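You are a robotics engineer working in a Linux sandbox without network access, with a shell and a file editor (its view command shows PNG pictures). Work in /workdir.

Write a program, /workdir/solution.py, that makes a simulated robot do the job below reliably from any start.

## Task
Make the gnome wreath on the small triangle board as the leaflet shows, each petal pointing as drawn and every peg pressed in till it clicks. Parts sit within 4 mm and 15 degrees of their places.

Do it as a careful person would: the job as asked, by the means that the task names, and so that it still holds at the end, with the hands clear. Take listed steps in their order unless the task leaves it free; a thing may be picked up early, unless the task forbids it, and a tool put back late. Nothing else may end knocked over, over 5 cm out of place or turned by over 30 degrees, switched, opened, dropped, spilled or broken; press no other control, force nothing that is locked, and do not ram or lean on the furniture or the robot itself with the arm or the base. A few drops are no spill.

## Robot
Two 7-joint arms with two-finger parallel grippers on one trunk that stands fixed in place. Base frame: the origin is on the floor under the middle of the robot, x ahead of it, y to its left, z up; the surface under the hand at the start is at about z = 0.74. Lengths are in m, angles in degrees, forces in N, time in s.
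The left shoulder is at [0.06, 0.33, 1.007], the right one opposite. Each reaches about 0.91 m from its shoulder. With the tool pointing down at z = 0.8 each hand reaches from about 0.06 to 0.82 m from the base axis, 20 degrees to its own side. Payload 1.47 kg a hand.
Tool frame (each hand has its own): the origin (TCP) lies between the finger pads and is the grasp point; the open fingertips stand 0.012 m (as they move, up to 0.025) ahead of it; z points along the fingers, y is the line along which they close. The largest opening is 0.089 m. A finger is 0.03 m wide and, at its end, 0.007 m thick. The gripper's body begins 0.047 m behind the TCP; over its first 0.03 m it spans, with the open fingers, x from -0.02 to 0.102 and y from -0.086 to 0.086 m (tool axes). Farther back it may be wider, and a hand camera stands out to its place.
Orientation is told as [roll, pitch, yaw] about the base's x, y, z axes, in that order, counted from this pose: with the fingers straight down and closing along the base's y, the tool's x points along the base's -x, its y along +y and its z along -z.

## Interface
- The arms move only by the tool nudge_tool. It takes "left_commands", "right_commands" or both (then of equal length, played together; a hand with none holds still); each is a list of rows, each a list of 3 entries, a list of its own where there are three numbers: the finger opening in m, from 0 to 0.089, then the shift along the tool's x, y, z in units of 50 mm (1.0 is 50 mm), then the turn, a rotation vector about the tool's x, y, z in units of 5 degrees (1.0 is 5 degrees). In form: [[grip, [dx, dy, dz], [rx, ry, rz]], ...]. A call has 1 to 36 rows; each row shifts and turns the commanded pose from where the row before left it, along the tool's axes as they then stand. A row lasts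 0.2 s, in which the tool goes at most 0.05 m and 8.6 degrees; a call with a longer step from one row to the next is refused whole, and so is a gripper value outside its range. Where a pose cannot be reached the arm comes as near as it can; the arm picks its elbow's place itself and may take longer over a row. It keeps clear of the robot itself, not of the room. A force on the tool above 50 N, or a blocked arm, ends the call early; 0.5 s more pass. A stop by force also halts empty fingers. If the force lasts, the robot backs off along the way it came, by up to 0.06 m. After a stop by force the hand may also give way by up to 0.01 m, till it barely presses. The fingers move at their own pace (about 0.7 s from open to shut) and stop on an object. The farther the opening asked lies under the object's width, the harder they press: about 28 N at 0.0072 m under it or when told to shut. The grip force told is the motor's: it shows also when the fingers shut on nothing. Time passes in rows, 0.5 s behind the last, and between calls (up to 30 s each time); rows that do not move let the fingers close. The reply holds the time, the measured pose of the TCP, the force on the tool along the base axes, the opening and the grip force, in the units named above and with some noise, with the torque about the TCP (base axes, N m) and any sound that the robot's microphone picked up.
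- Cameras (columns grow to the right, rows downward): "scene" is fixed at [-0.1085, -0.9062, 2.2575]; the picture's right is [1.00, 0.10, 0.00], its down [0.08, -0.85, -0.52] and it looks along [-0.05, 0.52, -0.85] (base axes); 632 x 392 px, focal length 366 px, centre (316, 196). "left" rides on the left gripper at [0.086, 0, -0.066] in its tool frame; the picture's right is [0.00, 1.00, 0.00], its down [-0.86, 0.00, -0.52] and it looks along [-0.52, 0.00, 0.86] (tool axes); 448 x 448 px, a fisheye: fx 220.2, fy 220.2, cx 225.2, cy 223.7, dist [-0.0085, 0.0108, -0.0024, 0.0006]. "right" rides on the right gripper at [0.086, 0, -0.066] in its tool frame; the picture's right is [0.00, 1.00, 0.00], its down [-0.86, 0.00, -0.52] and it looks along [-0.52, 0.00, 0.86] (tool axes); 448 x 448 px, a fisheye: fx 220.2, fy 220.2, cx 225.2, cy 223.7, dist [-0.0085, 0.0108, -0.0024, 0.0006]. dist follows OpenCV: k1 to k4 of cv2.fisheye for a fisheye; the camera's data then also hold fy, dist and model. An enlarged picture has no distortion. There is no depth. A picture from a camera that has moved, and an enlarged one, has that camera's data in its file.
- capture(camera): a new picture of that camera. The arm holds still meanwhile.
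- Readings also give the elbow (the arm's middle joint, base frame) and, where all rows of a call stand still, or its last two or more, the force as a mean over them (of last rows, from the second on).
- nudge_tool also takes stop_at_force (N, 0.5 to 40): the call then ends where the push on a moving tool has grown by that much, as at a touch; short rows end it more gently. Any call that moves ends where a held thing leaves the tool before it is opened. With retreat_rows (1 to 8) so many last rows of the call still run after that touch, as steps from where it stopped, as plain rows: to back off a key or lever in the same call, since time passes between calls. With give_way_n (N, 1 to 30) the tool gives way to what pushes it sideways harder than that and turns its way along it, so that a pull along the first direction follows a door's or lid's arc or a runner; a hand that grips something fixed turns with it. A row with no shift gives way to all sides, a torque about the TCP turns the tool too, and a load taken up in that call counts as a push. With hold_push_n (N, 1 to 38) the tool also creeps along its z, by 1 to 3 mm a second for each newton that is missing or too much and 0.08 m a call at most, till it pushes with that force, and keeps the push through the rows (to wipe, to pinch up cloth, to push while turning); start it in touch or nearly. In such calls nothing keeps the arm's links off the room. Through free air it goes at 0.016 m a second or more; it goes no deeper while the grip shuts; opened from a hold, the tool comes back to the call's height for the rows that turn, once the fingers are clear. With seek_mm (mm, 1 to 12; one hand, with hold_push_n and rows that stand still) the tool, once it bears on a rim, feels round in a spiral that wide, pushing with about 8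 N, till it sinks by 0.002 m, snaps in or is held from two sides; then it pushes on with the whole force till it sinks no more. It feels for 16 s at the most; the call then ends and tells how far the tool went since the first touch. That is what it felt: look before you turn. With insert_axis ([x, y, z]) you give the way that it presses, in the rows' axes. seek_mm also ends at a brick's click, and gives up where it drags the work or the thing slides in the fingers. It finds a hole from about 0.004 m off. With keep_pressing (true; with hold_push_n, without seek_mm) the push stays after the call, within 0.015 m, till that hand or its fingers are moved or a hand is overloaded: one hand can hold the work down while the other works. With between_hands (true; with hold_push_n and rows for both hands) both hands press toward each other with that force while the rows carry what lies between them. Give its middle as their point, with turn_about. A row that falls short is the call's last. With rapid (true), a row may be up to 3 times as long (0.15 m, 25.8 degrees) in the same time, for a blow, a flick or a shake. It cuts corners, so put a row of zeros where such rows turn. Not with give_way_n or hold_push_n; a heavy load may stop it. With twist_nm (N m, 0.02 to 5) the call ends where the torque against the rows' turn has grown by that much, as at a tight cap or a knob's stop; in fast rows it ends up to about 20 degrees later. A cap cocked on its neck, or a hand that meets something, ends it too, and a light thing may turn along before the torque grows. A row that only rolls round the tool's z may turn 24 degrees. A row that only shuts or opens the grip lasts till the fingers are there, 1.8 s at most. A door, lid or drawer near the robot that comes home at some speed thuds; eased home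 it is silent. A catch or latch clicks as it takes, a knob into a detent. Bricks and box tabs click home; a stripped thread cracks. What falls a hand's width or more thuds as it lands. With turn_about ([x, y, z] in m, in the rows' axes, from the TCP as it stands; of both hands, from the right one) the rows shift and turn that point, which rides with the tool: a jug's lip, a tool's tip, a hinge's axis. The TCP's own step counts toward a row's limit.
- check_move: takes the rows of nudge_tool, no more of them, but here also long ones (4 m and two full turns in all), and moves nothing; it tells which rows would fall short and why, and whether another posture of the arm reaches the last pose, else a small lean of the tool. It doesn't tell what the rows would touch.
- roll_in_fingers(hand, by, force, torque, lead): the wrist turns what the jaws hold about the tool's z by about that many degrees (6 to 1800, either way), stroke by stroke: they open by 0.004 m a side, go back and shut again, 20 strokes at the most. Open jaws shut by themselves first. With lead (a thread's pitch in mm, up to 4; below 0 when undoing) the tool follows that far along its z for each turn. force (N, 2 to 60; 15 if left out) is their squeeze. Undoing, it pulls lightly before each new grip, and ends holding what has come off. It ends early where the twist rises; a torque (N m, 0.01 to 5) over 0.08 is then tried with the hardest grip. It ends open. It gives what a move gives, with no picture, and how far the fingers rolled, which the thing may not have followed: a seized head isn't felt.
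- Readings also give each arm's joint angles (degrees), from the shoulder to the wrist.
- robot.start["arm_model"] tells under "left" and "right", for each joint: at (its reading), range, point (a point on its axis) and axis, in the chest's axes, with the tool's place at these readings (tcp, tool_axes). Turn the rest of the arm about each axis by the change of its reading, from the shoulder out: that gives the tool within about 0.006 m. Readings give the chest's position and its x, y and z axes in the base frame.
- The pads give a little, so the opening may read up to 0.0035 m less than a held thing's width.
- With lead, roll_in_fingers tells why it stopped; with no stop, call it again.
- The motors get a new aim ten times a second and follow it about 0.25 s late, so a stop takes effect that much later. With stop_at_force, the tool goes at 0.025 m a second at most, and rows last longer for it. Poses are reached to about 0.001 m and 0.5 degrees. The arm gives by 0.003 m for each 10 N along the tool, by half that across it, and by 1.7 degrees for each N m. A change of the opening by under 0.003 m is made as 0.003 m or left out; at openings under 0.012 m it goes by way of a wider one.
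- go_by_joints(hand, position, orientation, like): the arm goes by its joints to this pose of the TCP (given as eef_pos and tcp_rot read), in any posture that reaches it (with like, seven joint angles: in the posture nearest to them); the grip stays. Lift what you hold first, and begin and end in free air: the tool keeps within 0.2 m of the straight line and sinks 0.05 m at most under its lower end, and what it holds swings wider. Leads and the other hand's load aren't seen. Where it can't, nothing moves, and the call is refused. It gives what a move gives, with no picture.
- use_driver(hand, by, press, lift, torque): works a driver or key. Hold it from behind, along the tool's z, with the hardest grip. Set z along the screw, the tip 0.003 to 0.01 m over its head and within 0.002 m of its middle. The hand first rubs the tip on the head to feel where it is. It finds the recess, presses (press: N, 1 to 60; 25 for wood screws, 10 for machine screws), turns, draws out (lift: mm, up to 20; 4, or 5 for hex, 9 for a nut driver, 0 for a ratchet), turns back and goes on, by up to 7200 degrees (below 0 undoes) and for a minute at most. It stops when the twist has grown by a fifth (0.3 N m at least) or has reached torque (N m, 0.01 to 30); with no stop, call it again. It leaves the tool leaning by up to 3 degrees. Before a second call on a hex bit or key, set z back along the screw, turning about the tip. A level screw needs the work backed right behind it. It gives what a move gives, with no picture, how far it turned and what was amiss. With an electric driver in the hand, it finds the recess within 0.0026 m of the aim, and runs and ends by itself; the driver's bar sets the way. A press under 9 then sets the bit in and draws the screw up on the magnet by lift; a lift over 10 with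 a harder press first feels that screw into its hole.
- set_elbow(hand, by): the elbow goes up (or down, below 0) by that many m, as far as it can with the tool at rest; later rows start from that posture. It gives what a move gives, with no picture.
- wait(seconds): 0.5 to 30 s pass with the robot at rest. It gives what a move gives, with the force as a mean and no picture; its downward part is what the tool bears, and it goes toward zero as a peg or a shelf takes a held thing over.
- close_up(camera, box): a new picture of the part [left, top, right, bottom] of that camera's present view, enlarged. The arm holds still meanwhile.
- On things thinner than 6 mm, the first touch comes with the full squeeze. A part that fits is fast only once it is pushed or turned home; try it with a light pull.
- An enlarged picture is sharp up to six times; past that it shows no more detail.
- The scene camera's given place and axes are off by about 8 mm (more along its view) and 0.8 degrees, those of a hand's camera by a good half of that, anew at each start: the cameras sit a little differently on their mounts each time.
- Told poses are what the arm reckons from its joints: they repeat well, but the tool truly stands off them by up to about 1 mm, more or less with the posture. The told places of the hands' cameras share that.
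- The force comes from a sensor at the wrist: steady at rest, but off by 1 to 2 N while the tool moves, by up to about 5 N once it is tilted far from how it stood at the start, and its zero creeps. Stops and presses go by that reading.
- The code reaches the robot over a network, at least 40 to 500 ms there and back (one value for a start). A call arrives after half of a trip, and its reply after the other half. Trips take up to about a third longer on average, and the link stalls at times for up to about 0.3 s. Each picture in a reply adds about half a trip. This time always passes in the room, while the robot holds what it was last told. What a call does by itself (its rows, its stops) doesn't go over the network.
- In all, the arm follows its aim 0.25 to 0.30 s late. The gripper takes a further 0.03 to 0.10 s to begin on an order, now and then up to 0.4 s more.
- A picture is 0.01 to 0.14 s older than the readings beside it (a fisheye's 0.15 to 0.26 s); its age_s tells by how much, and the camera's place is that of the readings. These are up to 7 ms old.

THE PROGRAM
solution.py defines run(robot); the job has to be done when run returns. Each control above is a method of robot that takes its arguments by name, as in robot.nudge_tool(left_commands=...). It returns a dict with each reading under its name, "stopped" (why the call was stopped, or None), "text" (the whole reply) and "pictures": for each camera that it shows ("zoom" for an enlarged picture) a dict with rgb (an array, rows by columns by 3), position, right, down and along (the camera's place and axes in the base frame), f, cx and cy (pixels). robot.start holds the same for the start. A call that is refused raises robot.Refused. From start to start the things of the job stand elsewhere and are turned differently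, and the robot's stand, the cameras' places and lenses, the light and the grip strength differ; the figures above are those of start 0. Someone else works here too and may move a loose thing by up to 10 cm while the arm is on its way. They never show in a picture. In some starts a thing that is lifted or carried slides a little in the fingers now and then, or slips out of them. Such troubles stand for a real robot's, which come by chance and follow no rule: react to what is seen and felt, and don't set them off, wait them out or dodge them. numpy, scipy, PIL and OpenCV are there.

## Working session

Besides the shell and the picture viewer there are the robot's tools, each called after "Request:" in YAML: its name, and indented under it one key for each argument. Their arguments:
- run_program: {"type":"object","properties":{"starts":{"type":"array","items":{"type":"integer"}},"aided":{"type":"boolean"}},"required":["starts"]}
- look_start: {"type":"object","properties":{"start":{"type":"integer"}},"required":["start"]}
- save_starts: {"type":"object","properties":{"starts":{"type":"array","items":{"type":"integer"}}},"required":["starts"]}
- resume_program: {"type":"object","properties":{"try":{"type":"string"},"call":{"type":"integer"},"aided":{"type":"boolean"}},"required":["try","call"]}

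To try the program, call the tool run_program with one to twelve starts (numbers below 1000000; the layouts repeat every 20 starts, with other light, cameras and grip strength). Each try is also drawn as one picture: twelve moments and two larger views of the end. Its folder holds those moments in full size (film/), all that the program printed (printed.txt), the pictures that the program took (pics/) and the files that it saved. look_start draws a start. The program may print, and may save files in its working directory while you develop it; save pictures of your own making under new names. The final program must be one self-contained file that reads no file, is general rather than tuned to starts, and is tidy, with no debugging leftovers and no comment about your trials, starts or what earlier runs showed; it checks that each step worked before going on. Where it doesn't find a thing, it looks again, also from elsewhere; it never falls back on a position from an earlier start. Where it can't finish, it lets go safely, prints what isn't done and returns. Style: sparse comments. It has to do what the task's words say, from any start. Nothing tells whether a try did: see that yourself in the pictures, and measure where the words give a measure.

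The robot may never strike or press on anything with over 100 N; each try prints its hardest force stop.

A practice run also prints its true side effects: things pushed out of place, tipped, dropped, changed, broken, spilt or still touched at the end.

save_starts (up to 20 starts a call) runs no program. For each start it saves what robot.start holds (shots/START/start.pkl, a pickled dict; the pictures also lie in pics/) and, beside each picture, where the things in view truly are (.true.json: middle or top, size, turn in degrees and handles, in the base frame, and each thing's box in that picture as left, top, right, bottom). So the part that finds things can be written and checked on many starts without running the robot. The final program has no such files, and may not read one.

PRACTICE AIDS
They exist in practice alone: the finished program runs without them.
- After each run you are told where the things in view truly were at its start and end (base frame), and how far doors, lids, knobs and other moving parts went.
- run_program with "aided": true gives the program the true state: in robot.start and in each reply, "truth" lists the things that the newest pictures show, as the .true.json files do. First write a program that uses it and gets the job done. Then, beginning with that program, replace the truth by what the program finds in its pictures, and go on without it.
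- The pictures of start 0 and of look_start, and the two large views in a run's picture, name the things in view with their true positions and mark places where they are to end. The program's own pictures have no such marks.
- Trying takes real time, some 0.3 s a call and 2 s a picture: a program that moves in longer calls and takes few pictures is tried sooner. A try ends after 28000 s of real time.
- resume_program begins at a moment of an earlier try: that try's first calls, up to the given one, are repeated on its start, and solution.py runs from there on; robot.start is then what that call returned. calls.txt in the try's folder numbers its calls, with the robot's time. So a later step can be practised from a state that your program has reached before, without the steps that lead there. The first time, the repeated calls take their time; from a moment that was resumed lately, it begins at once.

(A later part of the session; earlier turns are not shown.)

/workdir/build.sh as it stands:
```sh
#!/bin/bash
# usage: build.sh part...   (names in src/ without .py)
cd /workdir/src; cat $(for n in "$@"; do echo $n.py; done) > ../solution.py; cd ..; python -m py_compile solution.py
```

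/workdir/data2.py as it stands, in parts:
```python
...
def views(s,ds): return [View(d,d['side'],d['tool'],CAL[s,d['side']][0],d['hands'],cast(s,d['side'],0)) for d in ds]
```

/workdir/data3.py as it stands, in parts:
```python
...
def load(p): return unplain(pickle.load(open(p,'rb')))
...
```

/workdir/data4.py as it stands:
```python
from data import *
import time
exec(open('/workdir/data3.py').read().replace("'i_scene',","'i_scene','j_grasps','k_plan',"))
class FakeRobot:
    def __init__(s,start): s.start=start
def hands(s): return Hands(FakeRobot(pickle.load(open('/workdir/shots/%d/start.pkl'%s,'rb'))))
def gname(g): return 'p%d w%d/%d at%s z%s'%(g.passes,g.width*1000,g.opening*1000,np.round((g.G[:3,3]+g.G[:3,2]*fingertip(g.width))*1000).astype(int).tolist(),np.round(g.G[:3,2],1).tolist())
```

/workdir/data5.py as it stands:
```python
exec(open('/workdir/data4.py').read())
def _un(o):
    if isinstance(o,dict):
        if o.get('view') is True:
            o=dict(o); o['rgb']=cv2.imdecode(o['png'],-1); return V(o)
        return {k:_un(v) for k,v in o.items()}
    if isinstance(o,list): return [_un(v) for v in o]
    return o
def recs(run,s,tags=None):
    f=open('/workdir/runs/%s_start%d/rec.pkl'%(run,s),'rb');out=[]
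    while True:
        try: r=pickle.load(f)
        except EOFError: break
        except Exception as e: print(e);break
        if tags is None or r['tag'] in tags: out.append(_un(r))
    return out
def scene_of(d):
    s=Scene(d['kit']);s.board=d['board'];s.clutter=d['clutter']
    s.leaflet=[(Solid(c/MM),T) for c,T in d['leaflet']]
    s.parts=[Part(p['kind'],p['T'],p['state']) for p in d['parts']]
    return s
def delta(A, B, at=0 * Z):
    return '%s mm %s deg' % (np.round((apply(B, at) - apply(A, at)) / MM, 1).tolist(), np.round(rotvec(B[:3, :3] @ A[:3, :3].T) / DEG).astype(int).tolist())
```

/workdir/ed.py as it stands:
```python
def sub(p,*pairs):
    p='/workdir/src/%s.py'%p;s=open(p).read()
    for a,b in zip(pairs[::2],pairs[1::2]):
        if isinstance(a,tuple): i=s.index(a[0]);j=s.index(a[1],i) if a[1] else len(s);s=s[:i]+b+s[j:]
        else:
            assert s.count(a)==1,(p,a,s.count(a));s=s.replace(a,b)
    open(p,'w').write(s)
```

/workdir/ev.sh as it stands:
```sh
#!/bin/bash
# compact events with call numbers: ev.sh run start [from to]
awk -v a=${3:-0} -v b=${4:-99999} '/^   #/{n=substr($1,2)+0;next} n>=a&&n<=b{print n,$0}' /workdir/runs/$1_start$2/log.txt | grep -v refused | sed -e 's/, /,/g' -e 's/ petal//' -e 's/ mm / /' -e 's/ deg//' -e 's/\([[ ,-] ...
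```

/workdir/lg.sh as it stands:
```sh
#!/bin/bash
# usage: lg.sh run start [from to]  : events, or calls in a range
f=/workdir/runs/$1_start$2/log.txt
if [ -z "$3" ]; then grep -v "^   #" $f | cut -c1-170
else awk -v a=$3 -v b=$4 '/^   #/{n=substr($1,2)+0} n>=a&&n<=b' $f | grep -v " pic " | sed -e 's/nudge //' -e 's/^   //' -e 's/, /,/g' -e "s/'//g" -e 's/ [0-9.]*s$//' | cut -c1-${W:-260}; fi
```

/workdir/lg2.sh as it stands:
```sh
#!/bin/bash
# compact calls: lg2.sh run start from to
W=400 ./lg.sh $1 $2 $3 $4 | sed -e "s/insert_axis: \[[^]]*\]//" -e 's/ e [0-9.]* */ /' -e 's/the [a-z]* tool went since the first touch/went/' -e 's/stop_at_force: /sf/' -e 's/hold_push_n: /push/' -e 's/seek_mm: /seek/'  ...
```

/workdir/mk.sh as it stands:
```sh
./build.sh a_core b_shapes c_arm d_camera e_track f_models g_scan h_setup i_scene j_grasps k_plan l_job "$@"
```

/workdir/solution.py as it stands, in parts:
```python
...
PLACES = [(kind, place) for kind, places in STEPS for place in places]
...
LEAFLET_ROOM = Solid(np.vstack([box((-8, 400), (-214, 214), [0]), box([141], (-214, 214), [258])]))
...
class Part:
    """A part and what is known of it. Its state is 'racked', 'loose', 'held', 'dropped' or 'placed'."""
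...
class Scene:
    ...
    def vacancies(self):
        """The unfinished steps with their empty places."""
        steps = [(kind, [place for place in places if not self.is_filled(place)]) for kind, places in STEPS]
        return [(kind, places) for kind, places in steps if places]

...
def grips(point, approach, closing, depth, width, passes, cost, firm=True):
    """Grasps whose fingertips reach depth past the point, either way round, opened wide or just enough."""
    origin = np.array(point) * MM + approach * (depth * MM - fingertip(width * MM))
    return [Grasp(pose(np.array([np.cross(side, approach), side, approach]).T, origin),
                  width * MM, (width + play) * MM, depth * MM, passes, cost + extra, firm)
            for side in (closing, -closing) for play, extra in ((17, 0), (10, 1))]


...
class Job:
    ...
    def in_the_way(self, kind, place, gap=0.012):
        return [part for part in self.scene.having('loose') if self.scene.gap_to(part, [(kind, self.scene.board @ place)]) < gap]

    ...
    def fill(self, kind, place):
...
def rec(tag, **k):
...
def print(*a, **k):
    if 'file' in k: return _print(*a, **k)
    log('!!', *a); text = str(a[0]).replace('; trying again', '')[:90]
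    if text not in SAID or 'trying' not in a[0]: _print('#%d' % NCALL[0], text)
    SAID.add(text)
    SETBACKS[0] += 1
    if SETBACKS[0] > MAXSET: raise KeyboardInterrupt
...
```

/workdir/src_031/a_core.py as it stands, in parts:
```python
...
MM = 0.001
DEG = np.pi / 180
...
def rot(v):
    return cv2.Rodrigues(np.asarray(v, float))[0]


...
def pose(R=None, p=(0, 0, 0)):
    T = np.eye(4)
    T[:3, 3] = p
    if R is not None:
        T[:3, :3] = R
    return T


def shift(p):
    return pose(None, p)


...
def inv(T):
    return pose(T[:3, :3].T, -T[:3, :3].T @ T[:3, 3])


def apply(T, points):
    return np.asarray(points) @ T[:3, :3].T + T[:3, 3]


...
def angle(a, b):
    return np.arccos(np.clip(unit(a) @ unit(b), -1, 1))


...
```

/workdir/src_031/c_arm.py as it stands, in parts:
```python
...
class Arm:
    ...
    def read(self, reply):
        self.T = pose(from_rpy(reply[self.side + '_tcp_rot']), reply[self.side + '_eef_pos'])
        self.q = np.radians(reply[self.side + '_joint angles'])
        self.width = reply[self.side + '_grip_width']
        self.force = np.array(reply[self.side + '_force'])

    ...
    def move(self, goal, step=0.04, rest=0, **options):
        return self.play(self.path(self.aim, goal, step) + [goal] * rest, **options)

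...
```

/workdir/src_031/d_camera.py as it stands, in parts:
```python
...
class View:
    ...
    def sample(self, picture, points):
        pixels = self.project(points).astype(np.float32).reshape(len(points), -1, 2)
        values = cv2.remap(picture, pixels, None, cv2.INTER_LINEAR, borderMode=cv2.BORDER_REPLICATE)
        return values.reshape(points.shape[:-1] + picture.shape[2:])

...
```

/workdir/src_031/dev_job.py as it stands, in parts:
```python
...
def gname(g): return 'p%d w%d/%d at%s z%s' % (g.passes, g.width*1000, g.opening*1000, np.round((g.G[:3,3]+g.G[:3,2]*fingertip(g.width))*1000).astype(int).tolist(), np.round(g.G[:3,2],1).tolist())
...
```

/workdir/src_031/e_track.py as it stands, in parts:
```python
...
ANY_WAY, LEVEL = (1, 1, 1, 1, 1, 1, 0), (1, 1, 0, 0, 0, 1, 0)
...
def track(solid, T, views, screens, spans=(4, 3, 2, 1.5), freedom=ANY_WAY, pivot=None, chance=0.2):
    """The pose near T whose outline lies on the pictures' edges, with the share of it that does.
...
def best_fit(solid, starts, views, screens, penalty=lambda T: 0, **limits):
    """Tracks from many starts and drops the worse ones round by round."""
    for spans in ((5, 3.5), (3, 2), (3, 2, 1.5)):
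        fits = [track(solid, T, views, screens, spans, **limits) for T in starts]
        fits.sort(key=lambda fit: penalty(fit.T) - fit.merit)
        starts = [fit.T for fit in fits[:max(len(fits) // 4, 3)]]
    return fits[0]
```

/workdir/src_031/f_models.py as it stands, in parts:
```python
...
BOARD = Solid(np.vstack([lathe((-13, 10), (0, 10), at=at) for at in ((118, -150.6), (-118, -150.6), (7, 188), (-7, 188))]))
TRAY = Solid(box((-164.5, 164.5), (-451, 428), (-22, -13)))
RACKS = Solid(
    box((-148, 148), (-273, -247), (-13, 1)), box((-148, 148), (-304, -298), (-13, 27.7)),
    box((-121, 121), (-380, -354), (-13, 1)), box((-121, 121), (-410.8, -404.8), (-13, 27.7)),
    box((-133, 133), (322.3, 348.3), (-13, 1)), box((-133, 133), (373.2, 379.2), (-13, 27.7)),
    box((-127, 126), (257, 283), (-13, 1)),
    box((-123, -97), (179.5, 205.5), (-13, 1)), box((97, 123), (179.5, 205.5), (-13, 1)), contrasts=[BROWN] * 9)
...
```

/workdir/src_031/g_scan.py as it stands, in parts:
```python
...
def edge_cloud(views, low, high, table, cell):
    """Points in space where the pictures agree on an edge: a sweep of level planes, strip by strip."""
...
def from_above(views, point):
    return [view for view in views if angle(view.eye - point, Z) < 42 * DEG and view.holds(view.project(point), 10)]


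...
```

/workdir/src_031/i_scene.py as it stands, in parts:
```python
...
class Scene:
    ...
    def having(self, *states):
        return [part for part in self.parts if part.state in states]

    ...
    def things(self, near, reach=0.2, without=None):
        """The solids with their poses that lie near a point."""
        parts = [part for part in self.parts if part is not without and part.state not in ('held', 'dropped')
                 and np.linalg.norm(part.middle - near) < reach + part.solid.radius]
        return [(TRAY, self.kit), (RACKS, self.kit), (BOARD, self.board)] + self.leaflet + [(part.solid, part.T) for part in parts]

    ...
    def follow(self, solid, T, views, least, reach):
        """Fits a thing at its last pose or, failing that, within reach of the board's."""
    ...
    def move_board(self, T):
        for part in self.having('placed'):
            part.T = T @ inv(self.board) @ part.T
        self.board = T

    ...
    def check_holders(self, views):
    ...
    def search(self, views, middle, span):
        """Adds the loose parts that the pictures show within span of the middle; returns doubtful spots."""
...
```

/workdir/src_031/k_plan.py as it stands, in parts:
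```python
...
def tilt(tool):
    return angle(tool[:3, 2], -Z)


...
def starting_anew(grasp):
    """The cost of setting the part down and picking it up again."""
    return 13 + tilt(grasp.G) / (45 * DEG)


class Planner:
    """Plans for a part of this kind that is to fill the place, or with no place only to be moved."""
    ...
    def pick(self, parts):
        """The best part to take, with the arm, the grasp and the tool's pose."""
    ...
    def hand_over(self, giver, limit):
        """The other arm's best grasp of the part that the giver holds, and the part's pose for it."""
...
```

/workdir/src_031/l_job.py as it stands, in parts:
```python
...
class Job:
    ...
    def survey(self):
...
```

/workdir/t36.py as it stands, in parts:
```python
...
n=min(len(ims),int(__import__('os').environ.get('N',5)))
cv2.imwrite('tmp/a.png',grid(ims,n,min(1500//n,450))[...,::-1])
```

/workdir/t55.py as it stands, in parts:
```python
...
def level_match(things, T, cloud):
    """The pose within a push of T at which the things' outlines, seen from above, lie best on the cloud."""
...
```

```bash
cd /workdir; cat ed.py; python3 - <<'E'
from ed import sub
sub('g_scan', '''def alike(solid, A, B, tolerance):''', '''def level_match(things, cloud):
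    """The first thing's pose after the push that lays the outlines of all, seen from above, on the cloud."""
    T, cell, reach = things[0][1], 3 * MM, 45
    outline = np.vstack([apply(inv(T) @ U, solid.outline(solid.middle + 5 * Z, cell)[0]) for solid, U in things])
    bins = [np.arange(-0.65, 0.65, cell)] * 2
    seen = np.float32(np.histogram2d(*apply(inv(T), cloud).T[:2], bins)[0] > 0)
    seen = ndimage.gaussian_filter(seen, 1) - ndimage.gaussian_filter(seen, 5)
    matches = []
    for yaw in np.arange(-30, 30.1, 0.5) * DEG:
        stamp = np.float32(np.histogram2d(*(outline @ rot(-Z * yaw)).T[:2], bins)[0][reach:-reach, reach:-reach])
        _, most, _, (j, i) = cv2.minMaxLoc(cv2.matchTemplate(seen, stamp, cv2.TM_CCORR))
        matches.append((most, yaw, (i - reach) * cell, (j - reach) * cell))
    _, yaw, x, y = max(matches)
    return T @ pose(rot(Z * yaw), [x, y, 0])


def alike(solid, A, B, tolerance):''',
'''    rows, cols = np.nonzero((best > 0.17) & (best > 0.87 * cv2.dilate(best, np.ones((3, 3), np.uint8))))
''','''    peaks = (best > 0.17) & (best > 0.87 * cv2.dilate(best, np.ones((3, 3), np.uint8)))
    rows, cols = np.nonzero(peaks & (heights > table + 2.5 * MM))
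''',
'''"""Points in space where the pictures agree on an edge: a sweep of level planes, strip by strip."""''',
'''"""Points over the table where the pictures agree on an edge: a sweep of level planes, strip by strip."""''')
sub('i_scene', ('    def follow(self, solid, T, views, least, reach):', '    def sight_holes('), '''    def follow(self, solid, T, views):
        return track(solid, T, views, self.screens, (8, 5, 3, 2), LEVEL)

    def follow_board(self, views, reach=0.0):
        """Finds the board anew, since it lies loose on the tray; tells whether it was made out."""
        fit = self.follow(BOARD, self.board, views)
        if fit.score < 0.5 and reach:
            offsets = np.arange(-reach, reach + MM, 0.01)
            starts = [shift([x, y, 0]) @ self.board for x, y in product(offsets, offsets)]
            fit = best_fit(BOARD, starts, views, self.screens, freedom=LEVEL)
        if fit.score > 0.5:
            self.move_board(fit.T)
        return fit.score > 0.5

    def follow_tray(self, views, near):
        """Moves the tray and what is racked on it if the pictures show that it has slid a little."""
        fit = self.follow(RACKS, self.kit, views)
        slide = fit.T @ inv(self.kit)
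        if fit.score > 0.38 and fit.merit * len(views) > 100 and np.linalg.norm(apply(slide, near) - near) > 2.5 * MM:
            self.kit = fit.T
            for part in self.having('racked'):
                part.T = slide @ part.T

    def find_kit(self, views):
        """Finds the tray and the board anew, however far they were pushed."""
        cloud = edge_cloud(views, self.kit[:2, 3] - [0.3, 0.58], self.kit[:2, 3] + [0.3, 0.58], self.table, 2 * MM)
        self.move_board(level_match([(BOARD, self.board)] + [(part.solid, part.T) for part in self.having('placed')], cloud))
        self.follow_board(from_above(views, self.board[:3, 3]))
        self.kit = self.follow(RACKS, level_match([(TRAY, self.kit), (RACKS, self.kit)], cloud), views[::2]).T

    def sight_holes(''',
'''        cloud = cloud[cloud[:, 2] > self.table + 2.5 * MM]
''','')
sub('l_job', '''        self.scene.follow_board(from_above(views, self.scene.board[:3, 3]), 0.11)
        self.scene.follow_tray(views[::2], apply(self.scene.kit, -0.3 * Y))
''','''        self.scene.parts = self.scene.having('placed', 'held')
        self.scene.find_kit(views)
''',
'''        scene = self.scene
        scene.parts = scene.having('placed', 'held')
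        scene.check_holders(views)
        self.doubts = scene.search(views, apply(scene.kit, [0.07, 0, 0]), np.array([0.29, 0.56]))
''','''        self.scene.check_holders(views)
        self.doubts = self.scene.search(views, apply(self.scene.kit, [0.07, 0, 0]), np.array([0.29, 0.56]))
''',
'''        known, self.searched = len(scene.parts), []
''','''        if part.state == 'racked' and not self.surveys:
            self.survey()
            return
        known, self.searched = len(scene.parts), []
''',
'''        arm.move(tool, step=0.005, stop_at_force=4)
''','''        arm.move(tool, step=2.5 * MM, stop_at_force=3)
''')
E
grep -n "def sight_holes" -B3 -A3 src/i_scene.py; grep -n "sight_holes" src/i_scene.py
```

```text
def sub(p,*pairs):
    p='/workdir/src/%s.py'%p;s=open(p).read()
    for a,b in zip(pairs[::2],pairs[1::2]):
        if isinstance(a,tuple): i=s.index(a[0]);j=s.index(a[1],i) if a[1] else len(s);s=s[:i]+b+s[j:]
        else:
            assert s.count(a)==1,(p,a,s.count(a));s=s.replace(a,b)
    open(p,'w').write(s)
104-        self.follow_board(from_above(views, self.board[:3, 3]))
105-        self.kit = self.follow(RACKS, level_match([(TRAY, self.kit), (RACKS, self.kit)], cloud), views[::2]).T
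106-
107:    def sight_holes(    def sight_holes(self, view, place):
108-        """Sets the board onto its open holes, above all those near the place; tells whether they fix that place."""
109-        target = apply(self.board, place[:3, 3])
110-        on_brim = [apply(part.T, TOPS['brim'] * MM * Z) for part in self.having('placed') if part.kind == 'brim']
107:    def sight_holes(    def sight_holes(self, view, place):
```

```bash
cd /workdir; python3 - <<'E'
from ed import sub
sub('i_scene','    def sight_holes(    def sight_holes(','    def sight_holes(')
sub('k_plan','''        spots = [(0.23, y) for y in np.arange(-0.45, 0.46, 0.03)] + [(x, y) for x in (-0.115, 0.115) for y in (0.07, 0.1, 0.13)]
''','''        spots = list(product((-0.12, 0.12), (0.07, 0.1, 0.13)))
        if self.kind != 'snowflake':
            spots += [(0.23, y) for y in np.arange(-0.45, 0.46, 0.03)]
''','''"""A tool pose at the table's height, clear of all things and of the places to be filled."""''',
'''"""A tool pose clear of all things and of the places to be filled; for the small snowflake, on the tray."""''')
sub('j_grasps',''' + grips((0, 0, 2.2), Z, X, 1.5, 44, 1, 1) + grips((0, 11''',''' + grips((0, 11''')
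E
cat > src/dev_resume.py <<'E'


def _build(self):
    """dev: carry on from a recorded state"""
    import pickle
    run_dir, call, edit = RESUME
    f = open(run_dir + '/rec.pkl', 'rb'); d = None
    while True:
        try: r = pickle.load(f)
        except EOFError: break
        if r['call'] > call: break
        d = r.get('scene', d)
        if r['tag'] == 'stock':
            for v in r['views']:
                arm = getattr(self.hands, v['side']); arm.mount, arm.cast = v['mount'], v['cast']
    s = self.scene = Scene(d['kit']); s.board = d['board']; s.clutter = d['clutter']
    s.leaflet = [(LEAFLET_ROOM, T) for c, T in d['leaflet']]
    s.parts = [Part(p['kind'], p['T'], p['state']) for p in d['parts']]
    self.hands.caught = len(s.having('placed'))
    edit(self)
    for _ in range(2 * len(PLACES)):
        for kind, places in self.scene.vacancies()[:1]:
            self.fill(kind, min(places, key=lambda place: len(self.in_the_way(kind, place))))
Job.build = _build
_run2 = run
def run(robot):
    import pickle
    first = pickle.load(open('/workdir/shots/%s/start.pkl' % RESUME[0].split('start')[-1], 'rb'))
    for k, v in first.items():
        if k in ('pictures', 'arm_model') or k not in robot.start: robot.start[k] = v
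    _run2(robot)
E
cat > src/dev_r68.py <<'E'
def _edit(job):
    for p in job.scene.parts:
        if p.kind == 'snowflake':
            p.state, p.T = 'dropped', shift([0.53, 0.06, 0.76])
        elif p.state != 'placed':
            print('state', p.kind, p.state)
RESUME = '/workdir/runs/031_start68', 726, _edit
E
./ev.sh 031 68 690 748; ./lg2.sh 031 68 724 731; ./mk.sh dev_log dev_job dev_resume dev_r68; python3 -m pyflakes solution.py | head
```

```text
695 INS .73 w20.8 [-.7,.6,.2] [1,1,0]
695 PRESS left t1 goal [.4401 .1258 .8003]
698 BOARD .81 [.2,.5,-] [0,0,0]
704 === FILL snowflake [,,35]
717 EXAMINE snowflake [.626 .207 .755] True [-.2,-.1,-.2] [-1,0,0]
717 PICK snowflake loose [.626 .207 .755] left p0 w14/31 at[0,0,5] z[,,-1] t0
719 LAST .83 [-.1,-.6,-] [0,0,0]
726 !! the snowflake slipped out
737 LOOKFOR [.532 .065 .76 ] 1 []
737 EXAMINE snowflake [.532 .065 .76 ] False [,,] [0,0,0]
748 EXAMINE snowflake [.534 .05 .76 ] True [-,.2,-.6] [-1,-1,0]
748 PICK snowflake loose [.534 .05 .76 ] left p1 w44/61 at[0,0,4] z[,,1] t8 skew 16
#724 1461.0 l 6 {sf12} [.6256,.2064,.8328] [.5,.4,35.0] F [.7,-1.0,.9] w.0136  
#725 1462.8 l 6  [.6253,.2066,.8823] [.5,.4,35.0] F [.8,-.7,.8] w.0136  
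#726 1465.2 l 11  [.5317,.0651,.8764] [-29.4,30.5,41.6] F [1.1,-.6,1.0] w.0  {heard: thud,stopped in row 8 (left hand): the held thing left the tool; the commanded pose is now the measured o
!! the snowflake slipped out; trying again
#727 1468.3 l 11  [.5322,.0652,.9106] [.0,-.1,10.2] F [1.2,-.8,1.3] w.0888  
#728 1469.5 l 3  [.5318,.0651,.9105] [.0,-.1,10.2] F [.7,-.6,1.0] w.0888  
#730 1472.5 l 11  [.5319,.0654,.9101] [.2,.0,79.7] F [1.0,-.8,1.1] w.0888  
python3.13: No module named pyflakes
```

Request:
save_starts:
  starts: [68]

```text
shots/68: start.pkl, pics/000_scene.true.json, pics/000_right.true.json, pics/000_left.true.json
```

```bash
cd /workdir; export OMP_NUM_THREADS=1 OPENBLAS_NUM_THREADS=1; cat > t56.py <<'E'
exec(open('data5.py').read())
f=open('runs/031_start68/rec.pkl','rb')
while True:
    r=pickle.load(f)
    if r['call']==748: break
sc=scene_of(r['scene']);H=hands(68)
p=[p for p in sc.parts if p.kind=='snowflake'][0]
print('tilt',angle(p.T[:3,2],-Z)/DEG,p.T[:3,3])
rng=np.random.default_rng(0)
T0=p.T
for k in range(6):
    p.T=T0 if not k else shift(T0[:3,3]+np.r_[rng.uniform(-.01,.02),rng.uniform(0,.04),0])@pose(rot(Z*rng.uniform(0,6.3)))@shift(-T0[:3,3])@T0
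    t=time.time();pl=Planner(H,sc,'snowflake',PLACES[-1][1])
    c,ch=pl.pick([p])
    if ch is None: print('none');continue
    part,arm,g,tool=ch
    print('%.1f'%c,arm.side,gname(g),'tilt %d skew %d'%(tilt(tool)/DEG,angle(tool[:3,2],(p.T@g.G)[:3,2])/DEG),(inv(p.T@g.G)@tool)[:3,3].round(4),'%.0fs'%(time.time()-t),end=' -> ')
    arm.part,arm.grasp,arm.width=p,g,.004
    ho=pl.hand_over(arm,starting_anew(g)+3)
    print(ho and (gname(ho[0]),'tilts %d %d'%(tilt(ho[1]@g.G)/DEG,tilt(ho[1]@ho[0].G)/DEG)))
    arm.part=None
E
timeout 500 python3 t56.py
```

```text
tilt 22.59910082429684 [0.53433591 0.04871339 0.76307013]
-8.4 left p1 w8/25 at[0, 0, -2] z[0.0, 0.0, 1.0] tilt 22 skew 0 [0. 0. 0.] 3s -> ('p0 w14/31 at[0, 0, 5] z[0.0, 0.0, -1.0]', 'tilts 90 90')
-2.5 left p1 w8/25 at[0, 0, -2] z[0.0, 0.0, 1.0] tilt 22 skew 0 [0. 0. 0.] 1s -> ('p0 w14/31 at[0, 0, 5] z[0.0, 0.0, -1.0]', 'tilts 90 90')
-8.6 left p1 w8/25 at[0, 0, -2] z[0.0, 0.0, 1.0] tilt 22 skew 0 [0. 0. 0.] 0s -> ('p0 w14/31 at[0, 0, 5] z[0.0, 0.0, -1.0]', 'tilts 90 90')
-2.6 left p1 w8/25 at[0, 0, -2] z[0.0, 0.0, 1.0] tilt 22 skew 0 [0. 0. 0.] 1s -> ('p0 w14/31 at[0, 0, 5] z[0.0, 0.0, -1.0]', 'tilts 90 90')
-2.6 left p1 w8/25 at[0, 0, -2] z[0.0, 0.0, 1.0] tilt 22 skew 0 [0. 0. 0.] 1s -> ('p0 w14/31 at[0, 0, 5] z[0.0, 0.0, -1.0]', 'tilts 90 90')
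-2.6 left p1 w8/25 at[0, 0, -2] z[0.0, 0.0, 1.0] tilt 22 skew 0 [0. 0. 0.] 0s -> ('p0 w14/31 at[0, 0, 5] z[0.0, 0.0, -1.0]', 'tilts 90 90')
```

Request:
resume_program:
  try: "031_start68"
  call: 726

```text
start 68: the program ran to its end; ended at 1629 s after 76 calls; force stops 0; side effects: none; picture: runs/033_start68/film.png
truly, at the start (base frame, m): white peg petal middle [0.291, -0.3, 0.768], turned -77.0 degrees; white peg petal middle [0.359, -0.35, 0.782], turned -90.0 degrees; white peg petal middle [0.413, -0.35, 0.782], turned -90.0 degrees; white peg petal middle [0.467, -0.35, 0.782], turned -90.0 degrees; white peg petal middle [0.521, -0.35, 0.782], turned -90.0 degrees; white peg petal middle [0.575, -0.35, 0.782], turned -90.0 degrees; white peg petal middle [0.332, -0.457, 0.782], turned -90.0 degrees; white peg petal middle [0.386, -0.457, 0.782], turned -90.0 degrees; white peg petal middle [0.475, -0.257, 0.768], turned -7.0 degrees; white peg petal middle [0.494, -0.457, 0.782], turned -90.0 degrees; white peg petal middle [0.583, -0.454, 0.771], turned -8.0 degrees; red peg petal middle [0.32, 0.32, 0.782], turned -90.0 degrees; red peg petal middle [0.38, 0.32, 0.782], turned -90.0 degrees; red peg petal middle [0.44, 0.32, 0.782], turned -90.0 degrees; red peg petal middle [0.5, 0.32, 0.782], turned -90.0 degrees; red peg petal middle [0.56, 0.32, 0.782], turned -90.0 degrees
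truly, at the end (base frame, m): white peg petal middle [0.441, -0.238, 0.781], turned -89.0 degrees; white peg petal middle [0.375, -0.173, 0.781], turned -90.0 degrees; white peg petal middle [0.528, -0.213, 0.781], turned -91.0 degrees; white peg petal middle [0.484, -0.226, 0.781], turned -91.0 degrees; white peg petal middle [0.353, -0.213, 0.781], turned -90.0 degrees; white peg petal middle [0.507, -0.173, 0.781], turned -90.0 degrees; white peg petal middle [0.389, -0.133, 0.781], turned -87.0 degrees; white peg petal middle [0.496, -0.133, 0.781], turned -88.0 degrees; white peg petal middle [0.397, -0.226, 0.781], turned -90.0 degrees; white peg petal middle [0.462, -0.186, 0.781], turned -91.0 degrees; white peg petal middle [0.419, -0.186, 0.781], turned -90.0 degrees; red peg petal middle [0.397, 0.018, 0.781], turned -94.0 degrees; red peg petal middle [0.488, 0.018, 0.781], turned -91.0 degrees; red peg petal middle [0.464, 0.058, 0.781], turned -90.0 degrees; red peg petal middle [0.418, 0.058, 0.781], turned -90.0 degrees; red peg petal middle [0.442, 0.018, 0.781], turned -92.0 degrees
#76 The wreath is done.
```

```bash
cd /workdir; export OMP_NUM_THREADS=1 OPENBLAS_NUM_THREADS=1; ./ev.sh 033 68; grep -h "heard" runs/033_start68/log.txt | cut -c1-60; cat t36.py; cat > fin.py <<'E'
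# fin.py run start... : one final view per start
exec(open('data5.py').read())
import sys
ims=[]
for s in sys.argv[2:]:
    f=open('runs/%s_start%s/rec.pkl'%(sys.argv[1],s),'rb');R=None
    while True:
        try: r=pickle.load(f)
        except Exception: break
        if r['tag']=='final': R=r
    if R is None: print(s,'no final');continue
    r=_un(R);sc=scene_of(r['scene']);vs=r['views'];out=[]
    for p in sc.having('placed'):
        if 'petal' in p.kind: continue
        fit=track(p.solid,p.T,vs,sc.things(p.middle,.1,p),(4,3,2,1.5),(1,1,1,.05,.05,1,0))
        d=apply(fit.T,p.solid.middle)-p.middle
        out.append('%s %.2f xy%.1f z%+.1f'%(p.kind[:4],fit.score,np.linalg.norm(d[:2])/MM,d[2]/MM))
    print(s,' | '.join(out))
    v=min(vs,key=lambda v:np.linalg.norm(v.eye-apply(sc.board,[0,0.05,0])))
    xs,ys=np.meshgrid(np.arange(-.14,.14,.001),np.arange(.25,-.26,-.001))
    im=v.sample(v.rgb,apply(sc.board,np.dstack([xs,ys,0*xs+.02])))
    cv2.putText(im,s,(5,25),0,.8,(255,255,0),2);ims.append(im)
while len(ims)%5 and len(ims)>5: ims.append(ims[0]*0)
cv2.imwrite('tmp/a.png',np.vstack([np.hstack(ims[k:k+5]) for k in range(0,len(ims),5)])[...,::-1])
E
timeout 300 python3 fin.py 033 68; timeout 500 python3 fin.py 031 67 62 77 78 60 63 65 66 70
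```

```text
 === FILL snowflake [,,35]
11 LOOKFOR [.53 .06 .763] 1 []
11 EXAMINE snowflake [.53 .06 .763] False [,,] [0,0,0]
22 EXAMINE snowflake [.534 .05 .76 ] True [.1,.3,-.3] [-1,0,0]
22 PICK snowflake loose [.534 .05 .76 ] left p1 w8/25 at[0,0,-2] z[,,1] t22
24 LAST .84 [-.2,.1,-] [0,0,0]
38 INS .55 w6.1 [2,.1,.1] [0,-12,0]
38 HO left p0 w14/31 at[0,0,5] z[,,-1] t86 86
55 INS .65 w14.1 [.1,-1.5,-.5] [8,-2,-3]
55 PRESS right t8 goal [ .4396 -.0515 .8275]
57 BOARD .79 [.6,.1,-] [0,0,0]
76 !! The wreath is done.
   #60 1602.7 nudge r 2  [0.4403, -0.0511, 0.827] [7.8, 2.2,
exec(open('data5.py').read())
import sys
# usage: run start tag:call[:n] ...   draws views with all parts
run,s=sys.argv[1],int(sys.argv[2]);want=[a.split(':') for a in sys.argv[3:]]
f=open('runs/%s_start%d/rec.pkl'%(run,s),'rb');ims=[]
while True:
    try: r=pickle.load(f)
    except Exception: break
    for w in want:
        if r['tag']==w[0] and r['call']==int(w[1]):
            r=_un(r)
            if r['tag']=='inspect':
                ims+=[draw(v,[(SOLIDS[r['kind']],r['fit'])],1) for v in r['views']];break
            sc=scene_of(r['scene']);items=[(p.solid,p.T,(0,255,0) if p.state=='loose' else (0,160,255)) for p in sc.parts if p.state not in('held','dropped')]
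            vs=r['views'] if len(w)<3 else [r['views'][int(k)] for k in w[2].split(',')]
            ims+=[draw(v,items,1,sp=3) for v in vs];break
n=min(len(ims),int(__import__('os').environ.get('N',5)))
cv2.imwrite('tmp/a.png',grid(ims,n,min(1500//n,450))[...,::-1])
68 brim 0.44 xy0.5 z+0.5 | nose 0.52 xy0.3 z+0.1 | pomp 0.71 xy0.1 z-0.4 | snow 0.63 xy0.5 z-1.1
67 nose 0.47 xy0.4 z+0.1 | pomp 0.56 xy0.7 z+0.8 | snow 0.60 xy0.6 z-1.1 | brim 0.37 xy1.5 z-0.3
62 brim 0.38 xy0.3 z-1.2 | nose 0.51 xy0.1 z-0.4 | pomp 0.71 xy0.3 z-1.0 | snow 0.59 xy0.2 z-1.5
77 brim 0.38 xy0.2 z+0.3 | nose 0.51 xy0.7 z+0.7 | pomp 0.71 xy0.6 z-0.3 | snow 0.63 xy0.7 z-0.4
78 brim 0.40 xy0.0 z+0.1 | nose 0.54 xy0.6 z+0.6 | pomp 0.73 xy0.4 z-0.8 | snow 0.64 xy0.6 z-0.5
60 brim 0.43 xy0.4 z-0.4 | nose 0.52 xy0.5 z+0.2 | pomp 0.64 xy0.2 z-0.3 | snow 0.62 xy0.6 z-1.0
63 brim 0.42 xy0.4 z-0.2 | nose 0.53 xy0.5 z+0.6 | pomp 0.62 xy0.6 z-0.8 | snow 0.62 xy0.3 z-0.5
65 brim 0.42 xy0.7 z+1.9 | nose 0.43 xy0.2 z+0.6 | pomp 0.62 xy0.6 z-0.3 | snow 0.56 xy0.2 z-0.6
66 brim 0.41 xy0.3 z+0.5 | nose 0.50 xy0.6 z+0.2 | pomp 0.76 xy0.2 z-0.3 | snow 0.65 xy0.8 z-0.8
70 brim 0.38 xy1.0 z-0.2 | pomp 0.70 xy0.4 z-0.6 | snow 0.58 xy0.1 z-0.3 | nose 0.45 xy0.3 z+0.9
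```

View /workdir/tmp/a.png

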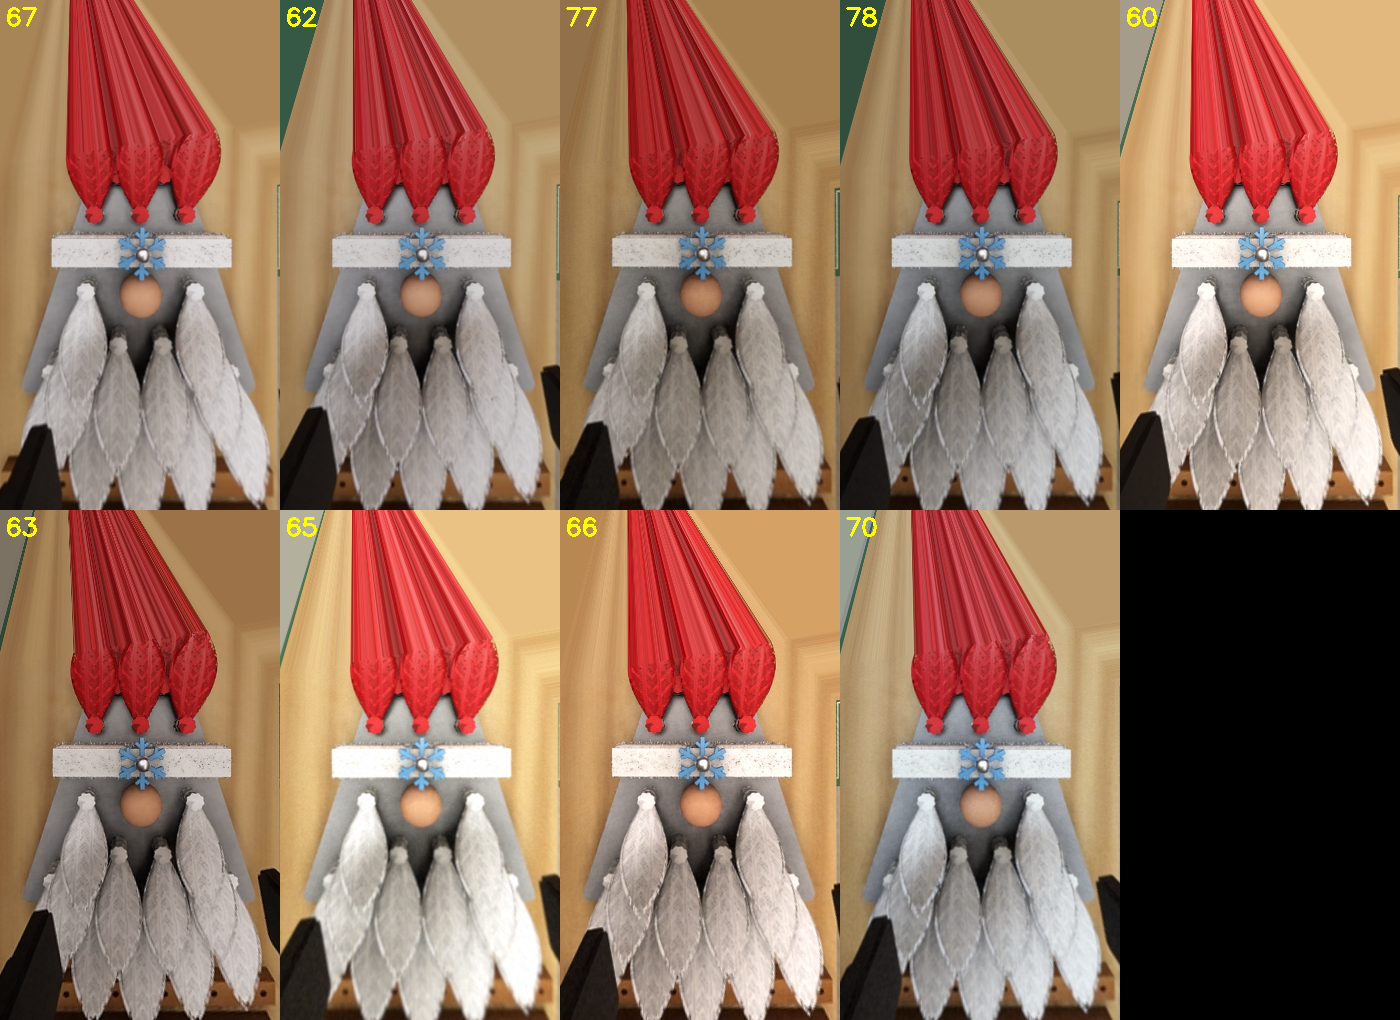

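```bash
cd /workdir; export OMP_NUM_THREADS=1 OPENBLAS_NUM_THREADS=1; for s in 67 62 77 78 60 63 65 66 70; do echo -n "$s: total $(grep -o snap runs/031_start$s/log.txt | wc -l) pops $(grep -o "pop" runs/031_start$s/log.txt | wc -l) brim: "; awk '/=== FILL brim/{b=1;next} /=== FILL/{b=0} b&&/heard/' runs/031_start$s/log.txt | sed -e 's/.*nudge . [0-9]* *//' -e "s/ q \[.*'heard'://" | cut -c1-150; done
cat > t57.py <<'E'
exec(open('data5.py').read())
import sys
def stocks(run,s):
    f=open('runs/%s_start%d/rec.pkl'%(run,s),'rb')
    while True:
        try: r=pickle.load(f)
        except Exception: break
        if r['tag']=='stock': yield r
rng=np.random.default_rng(1)
for run,s in [(a.split(':')[0],int(a.split(':')[1])) for a in sys.argv[1:]]:
  for r in stocks(run,s):
    r=_un(r);sc=scene_of(r['scene']);vs=r['views'];K,B=sc.kit,sc.board
    P=sc.kit@pose(rot(Z*rng.uniform(-20,20)*DEG),np.r_[rng.uniform(-.07,.07,2),0])@inv(sc.kit)
    sc.parts=sc.having('placed');sc.kit=P@K;sc.move_board(P@B)
    sc.find_kit(vs);sc.check_holders(vs)
    print(run,s,r['call'],len(sc.having('placed')),'kit',delta(K,sc.kit),'board',delta(B,sc.board),'racked',len(sc.having('racked')),sum(p['state']=='racked' for p in r['scene']['parts']))
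E
timeout 550 python3 t57.py 031:62 031:77 031:78 031:60 031:63 031:65 031:66 031:70 028:42 028:57 028:58 024:38 024:29 2>&1 | sed -e 's/, -\?0.0\]/]/g' -e 's/\[-\?0, -\?0, /[/g'
```

```text
67: total 20 pops 0 brim: [0.3911, 0.0443, 0.7949] [0.0, -0.3, 0.1] F [-1.5, -0.2, 8.5] w 0.0319 'snap'}   3.1s
62: total 20 pops 0 brim: [0.4414, -0.0537, 0.7971] [0.1, 0.2, -179.4] F [-1.8, 2.1, 8.7] w 0.0319 'snap'}   3.8s
77: total 20 pops 0 brim: [0.4411, 0.0446, 0.7979] [-0.1, 0.1, -179.9] F [-5.7, 4.6, 17.7] w 0.0319 'snap'}   2.5s
78: total 20 pops 0 brim: [0.3894, -0.1048, 0.7986] [-0.1, 0.1, -179.8] F [-2.0, 2.5, 8.1] w 0.0321 'snap'}   2.7s
60: total 20 pops 0 brim: [0.4906, -0.0038, 0.7991] [-0.1, 0.0, -179.5] F [-1.6, 1.6, 7.7] w 0.032 'snap'}   2.1s
63: total 20 pops 0 brim: [0.4898, 0.0455, 0.7957] [-0.1, 0.0, 179.8] F [-3.4, 3.2, 8.5] w 0.032 'snap'}   3.7s
65: total 20 pops 0 brim: [0.3896, -0.0053, 0.7961] [0.0, 0.1, -179.7] F [-0.5, 0.9, 6.8] w 0.0319 'snap'}   2.6s
66: total 20 pops 0 brim: [0.491, -0.0541, 0.7971] [0.0, -0.2, 179.9] F [-3.1, 1.6, 7.5] w 0.032 'snap'}   3.3s
70: total 20 pops 0 brim: [0.3888, -0.1065, 0.7961] [0.0, 0.1, 179.9] F [-3.3, 4.2, 15.3] w 0.032 'snap'}   2.9s
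031 62 101 0 kit [-0.3, 0.6] mm [0] deg board [0.1, 0.1] mm [0] deg racked 15 15
031 77 102 0 kit [0.3, 0.3] mm [0] deg board [0.0, 0.6] mm [0] deg racked 13 13
031 78 101 0 kit [-0.0, -0.0] mm [0] deg board [0.1, 0.2] mm [0] deg racked 14 14
031 60 101 0 kit [0.0, 0.4] mm [0] deg board [-0.6, -0.2] mm [0] deg racked 17 17
031 63 101 0 kit [-0.0, 0.1] mm [0] deg board [-1.5, 1.6] mm [0] deg racked 17 17
031 65 101 0 kit [-0.2, 0.3] mm [0] deg board [0.1, -0.1] mm [0] deg racked 15 15
031 66 101 0 kit [-0.0, 0.3] mm [0] deg board [-0.2, 0.2] mm [0] deg racked 17 17
031 70 101 0 kit [-0.2, 0.4] mm [0] deg board [-0.2, 0.2] mm [0] deg racked 15 15
028 42 101 0 kit [0.2, 0.2] mm [0] deg board [-0.0, 0.1] mm [0] deg racked 15 15
028 42 850 17 kit [-0.1, -1.4] mm [0] deg board [-0.9, -0.9] mm [0] deg racked 2 2
028 42 1228 17 kit [-0.1, -1.3] mm [0] deg board [3.6, 3.6] mm [0] deg racked 2 2
028 57 102 0 kit [-0.2, 0.0] mm [0] deg board [-0.5, -0.1] mm [0] deg racked 13 13
028 57 1345 12 kit [-0.2, 17.7] mm [1] deg board [-0.6, 2.0] mm [0] deg racked 5 0
028 58 102 0 kit [-0.3, 0.2] mm [0] deg board [-0.2, 0.4] mm [0] deg racked 14 14
028 58 1045 12 kit [-0.4, 0.2] mm [0] deg board [-0.0, 0.0] mm [0] deg racked 5 5
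024 38 101 0 kit [0.2, 0.3] mm [0] deg board [-0.2, 0.3] mm [0] deg racked 14 14
024 38 424 3 kit [0.1, 0.2] mm [0] deg board [0.2, 0.1] mm [0] deg racked 11 11
024 29 101 0 kit [-0.1, 0.2] mm [0] deg board [-0.2, -0.0] mm [0] deg racked 15 15
024 29 835 18 kit [0.6, 0.5] mm [0] deg board [0.4, 0.4] mm [0] deg racked 1 1
024 29 928 18 kit [0.5, 0.4] mm [0] deg board [0.1, 0.5] mm [0] deg racked 1 1
024 29 1020 18 kit [0.4, 0.5] mm [0] deg board [0.0, 0.8] mm [0] deg racked 1 1
024 29 1113 18 kit [0.5, 0.5] mm [0] deg board [0.0, 1.3] mm [0] deg racked 1 1
```

```bash
cd /workdir; ./mk.sh dev_log dev_job; cp solution.py sol_034.py; python3 -m py_compile solution.py; df -h /workdir | tail -1; du -sh runs
```

```text
/dev/vda        252G   11G   72G  13% /
8.4G	runs
```

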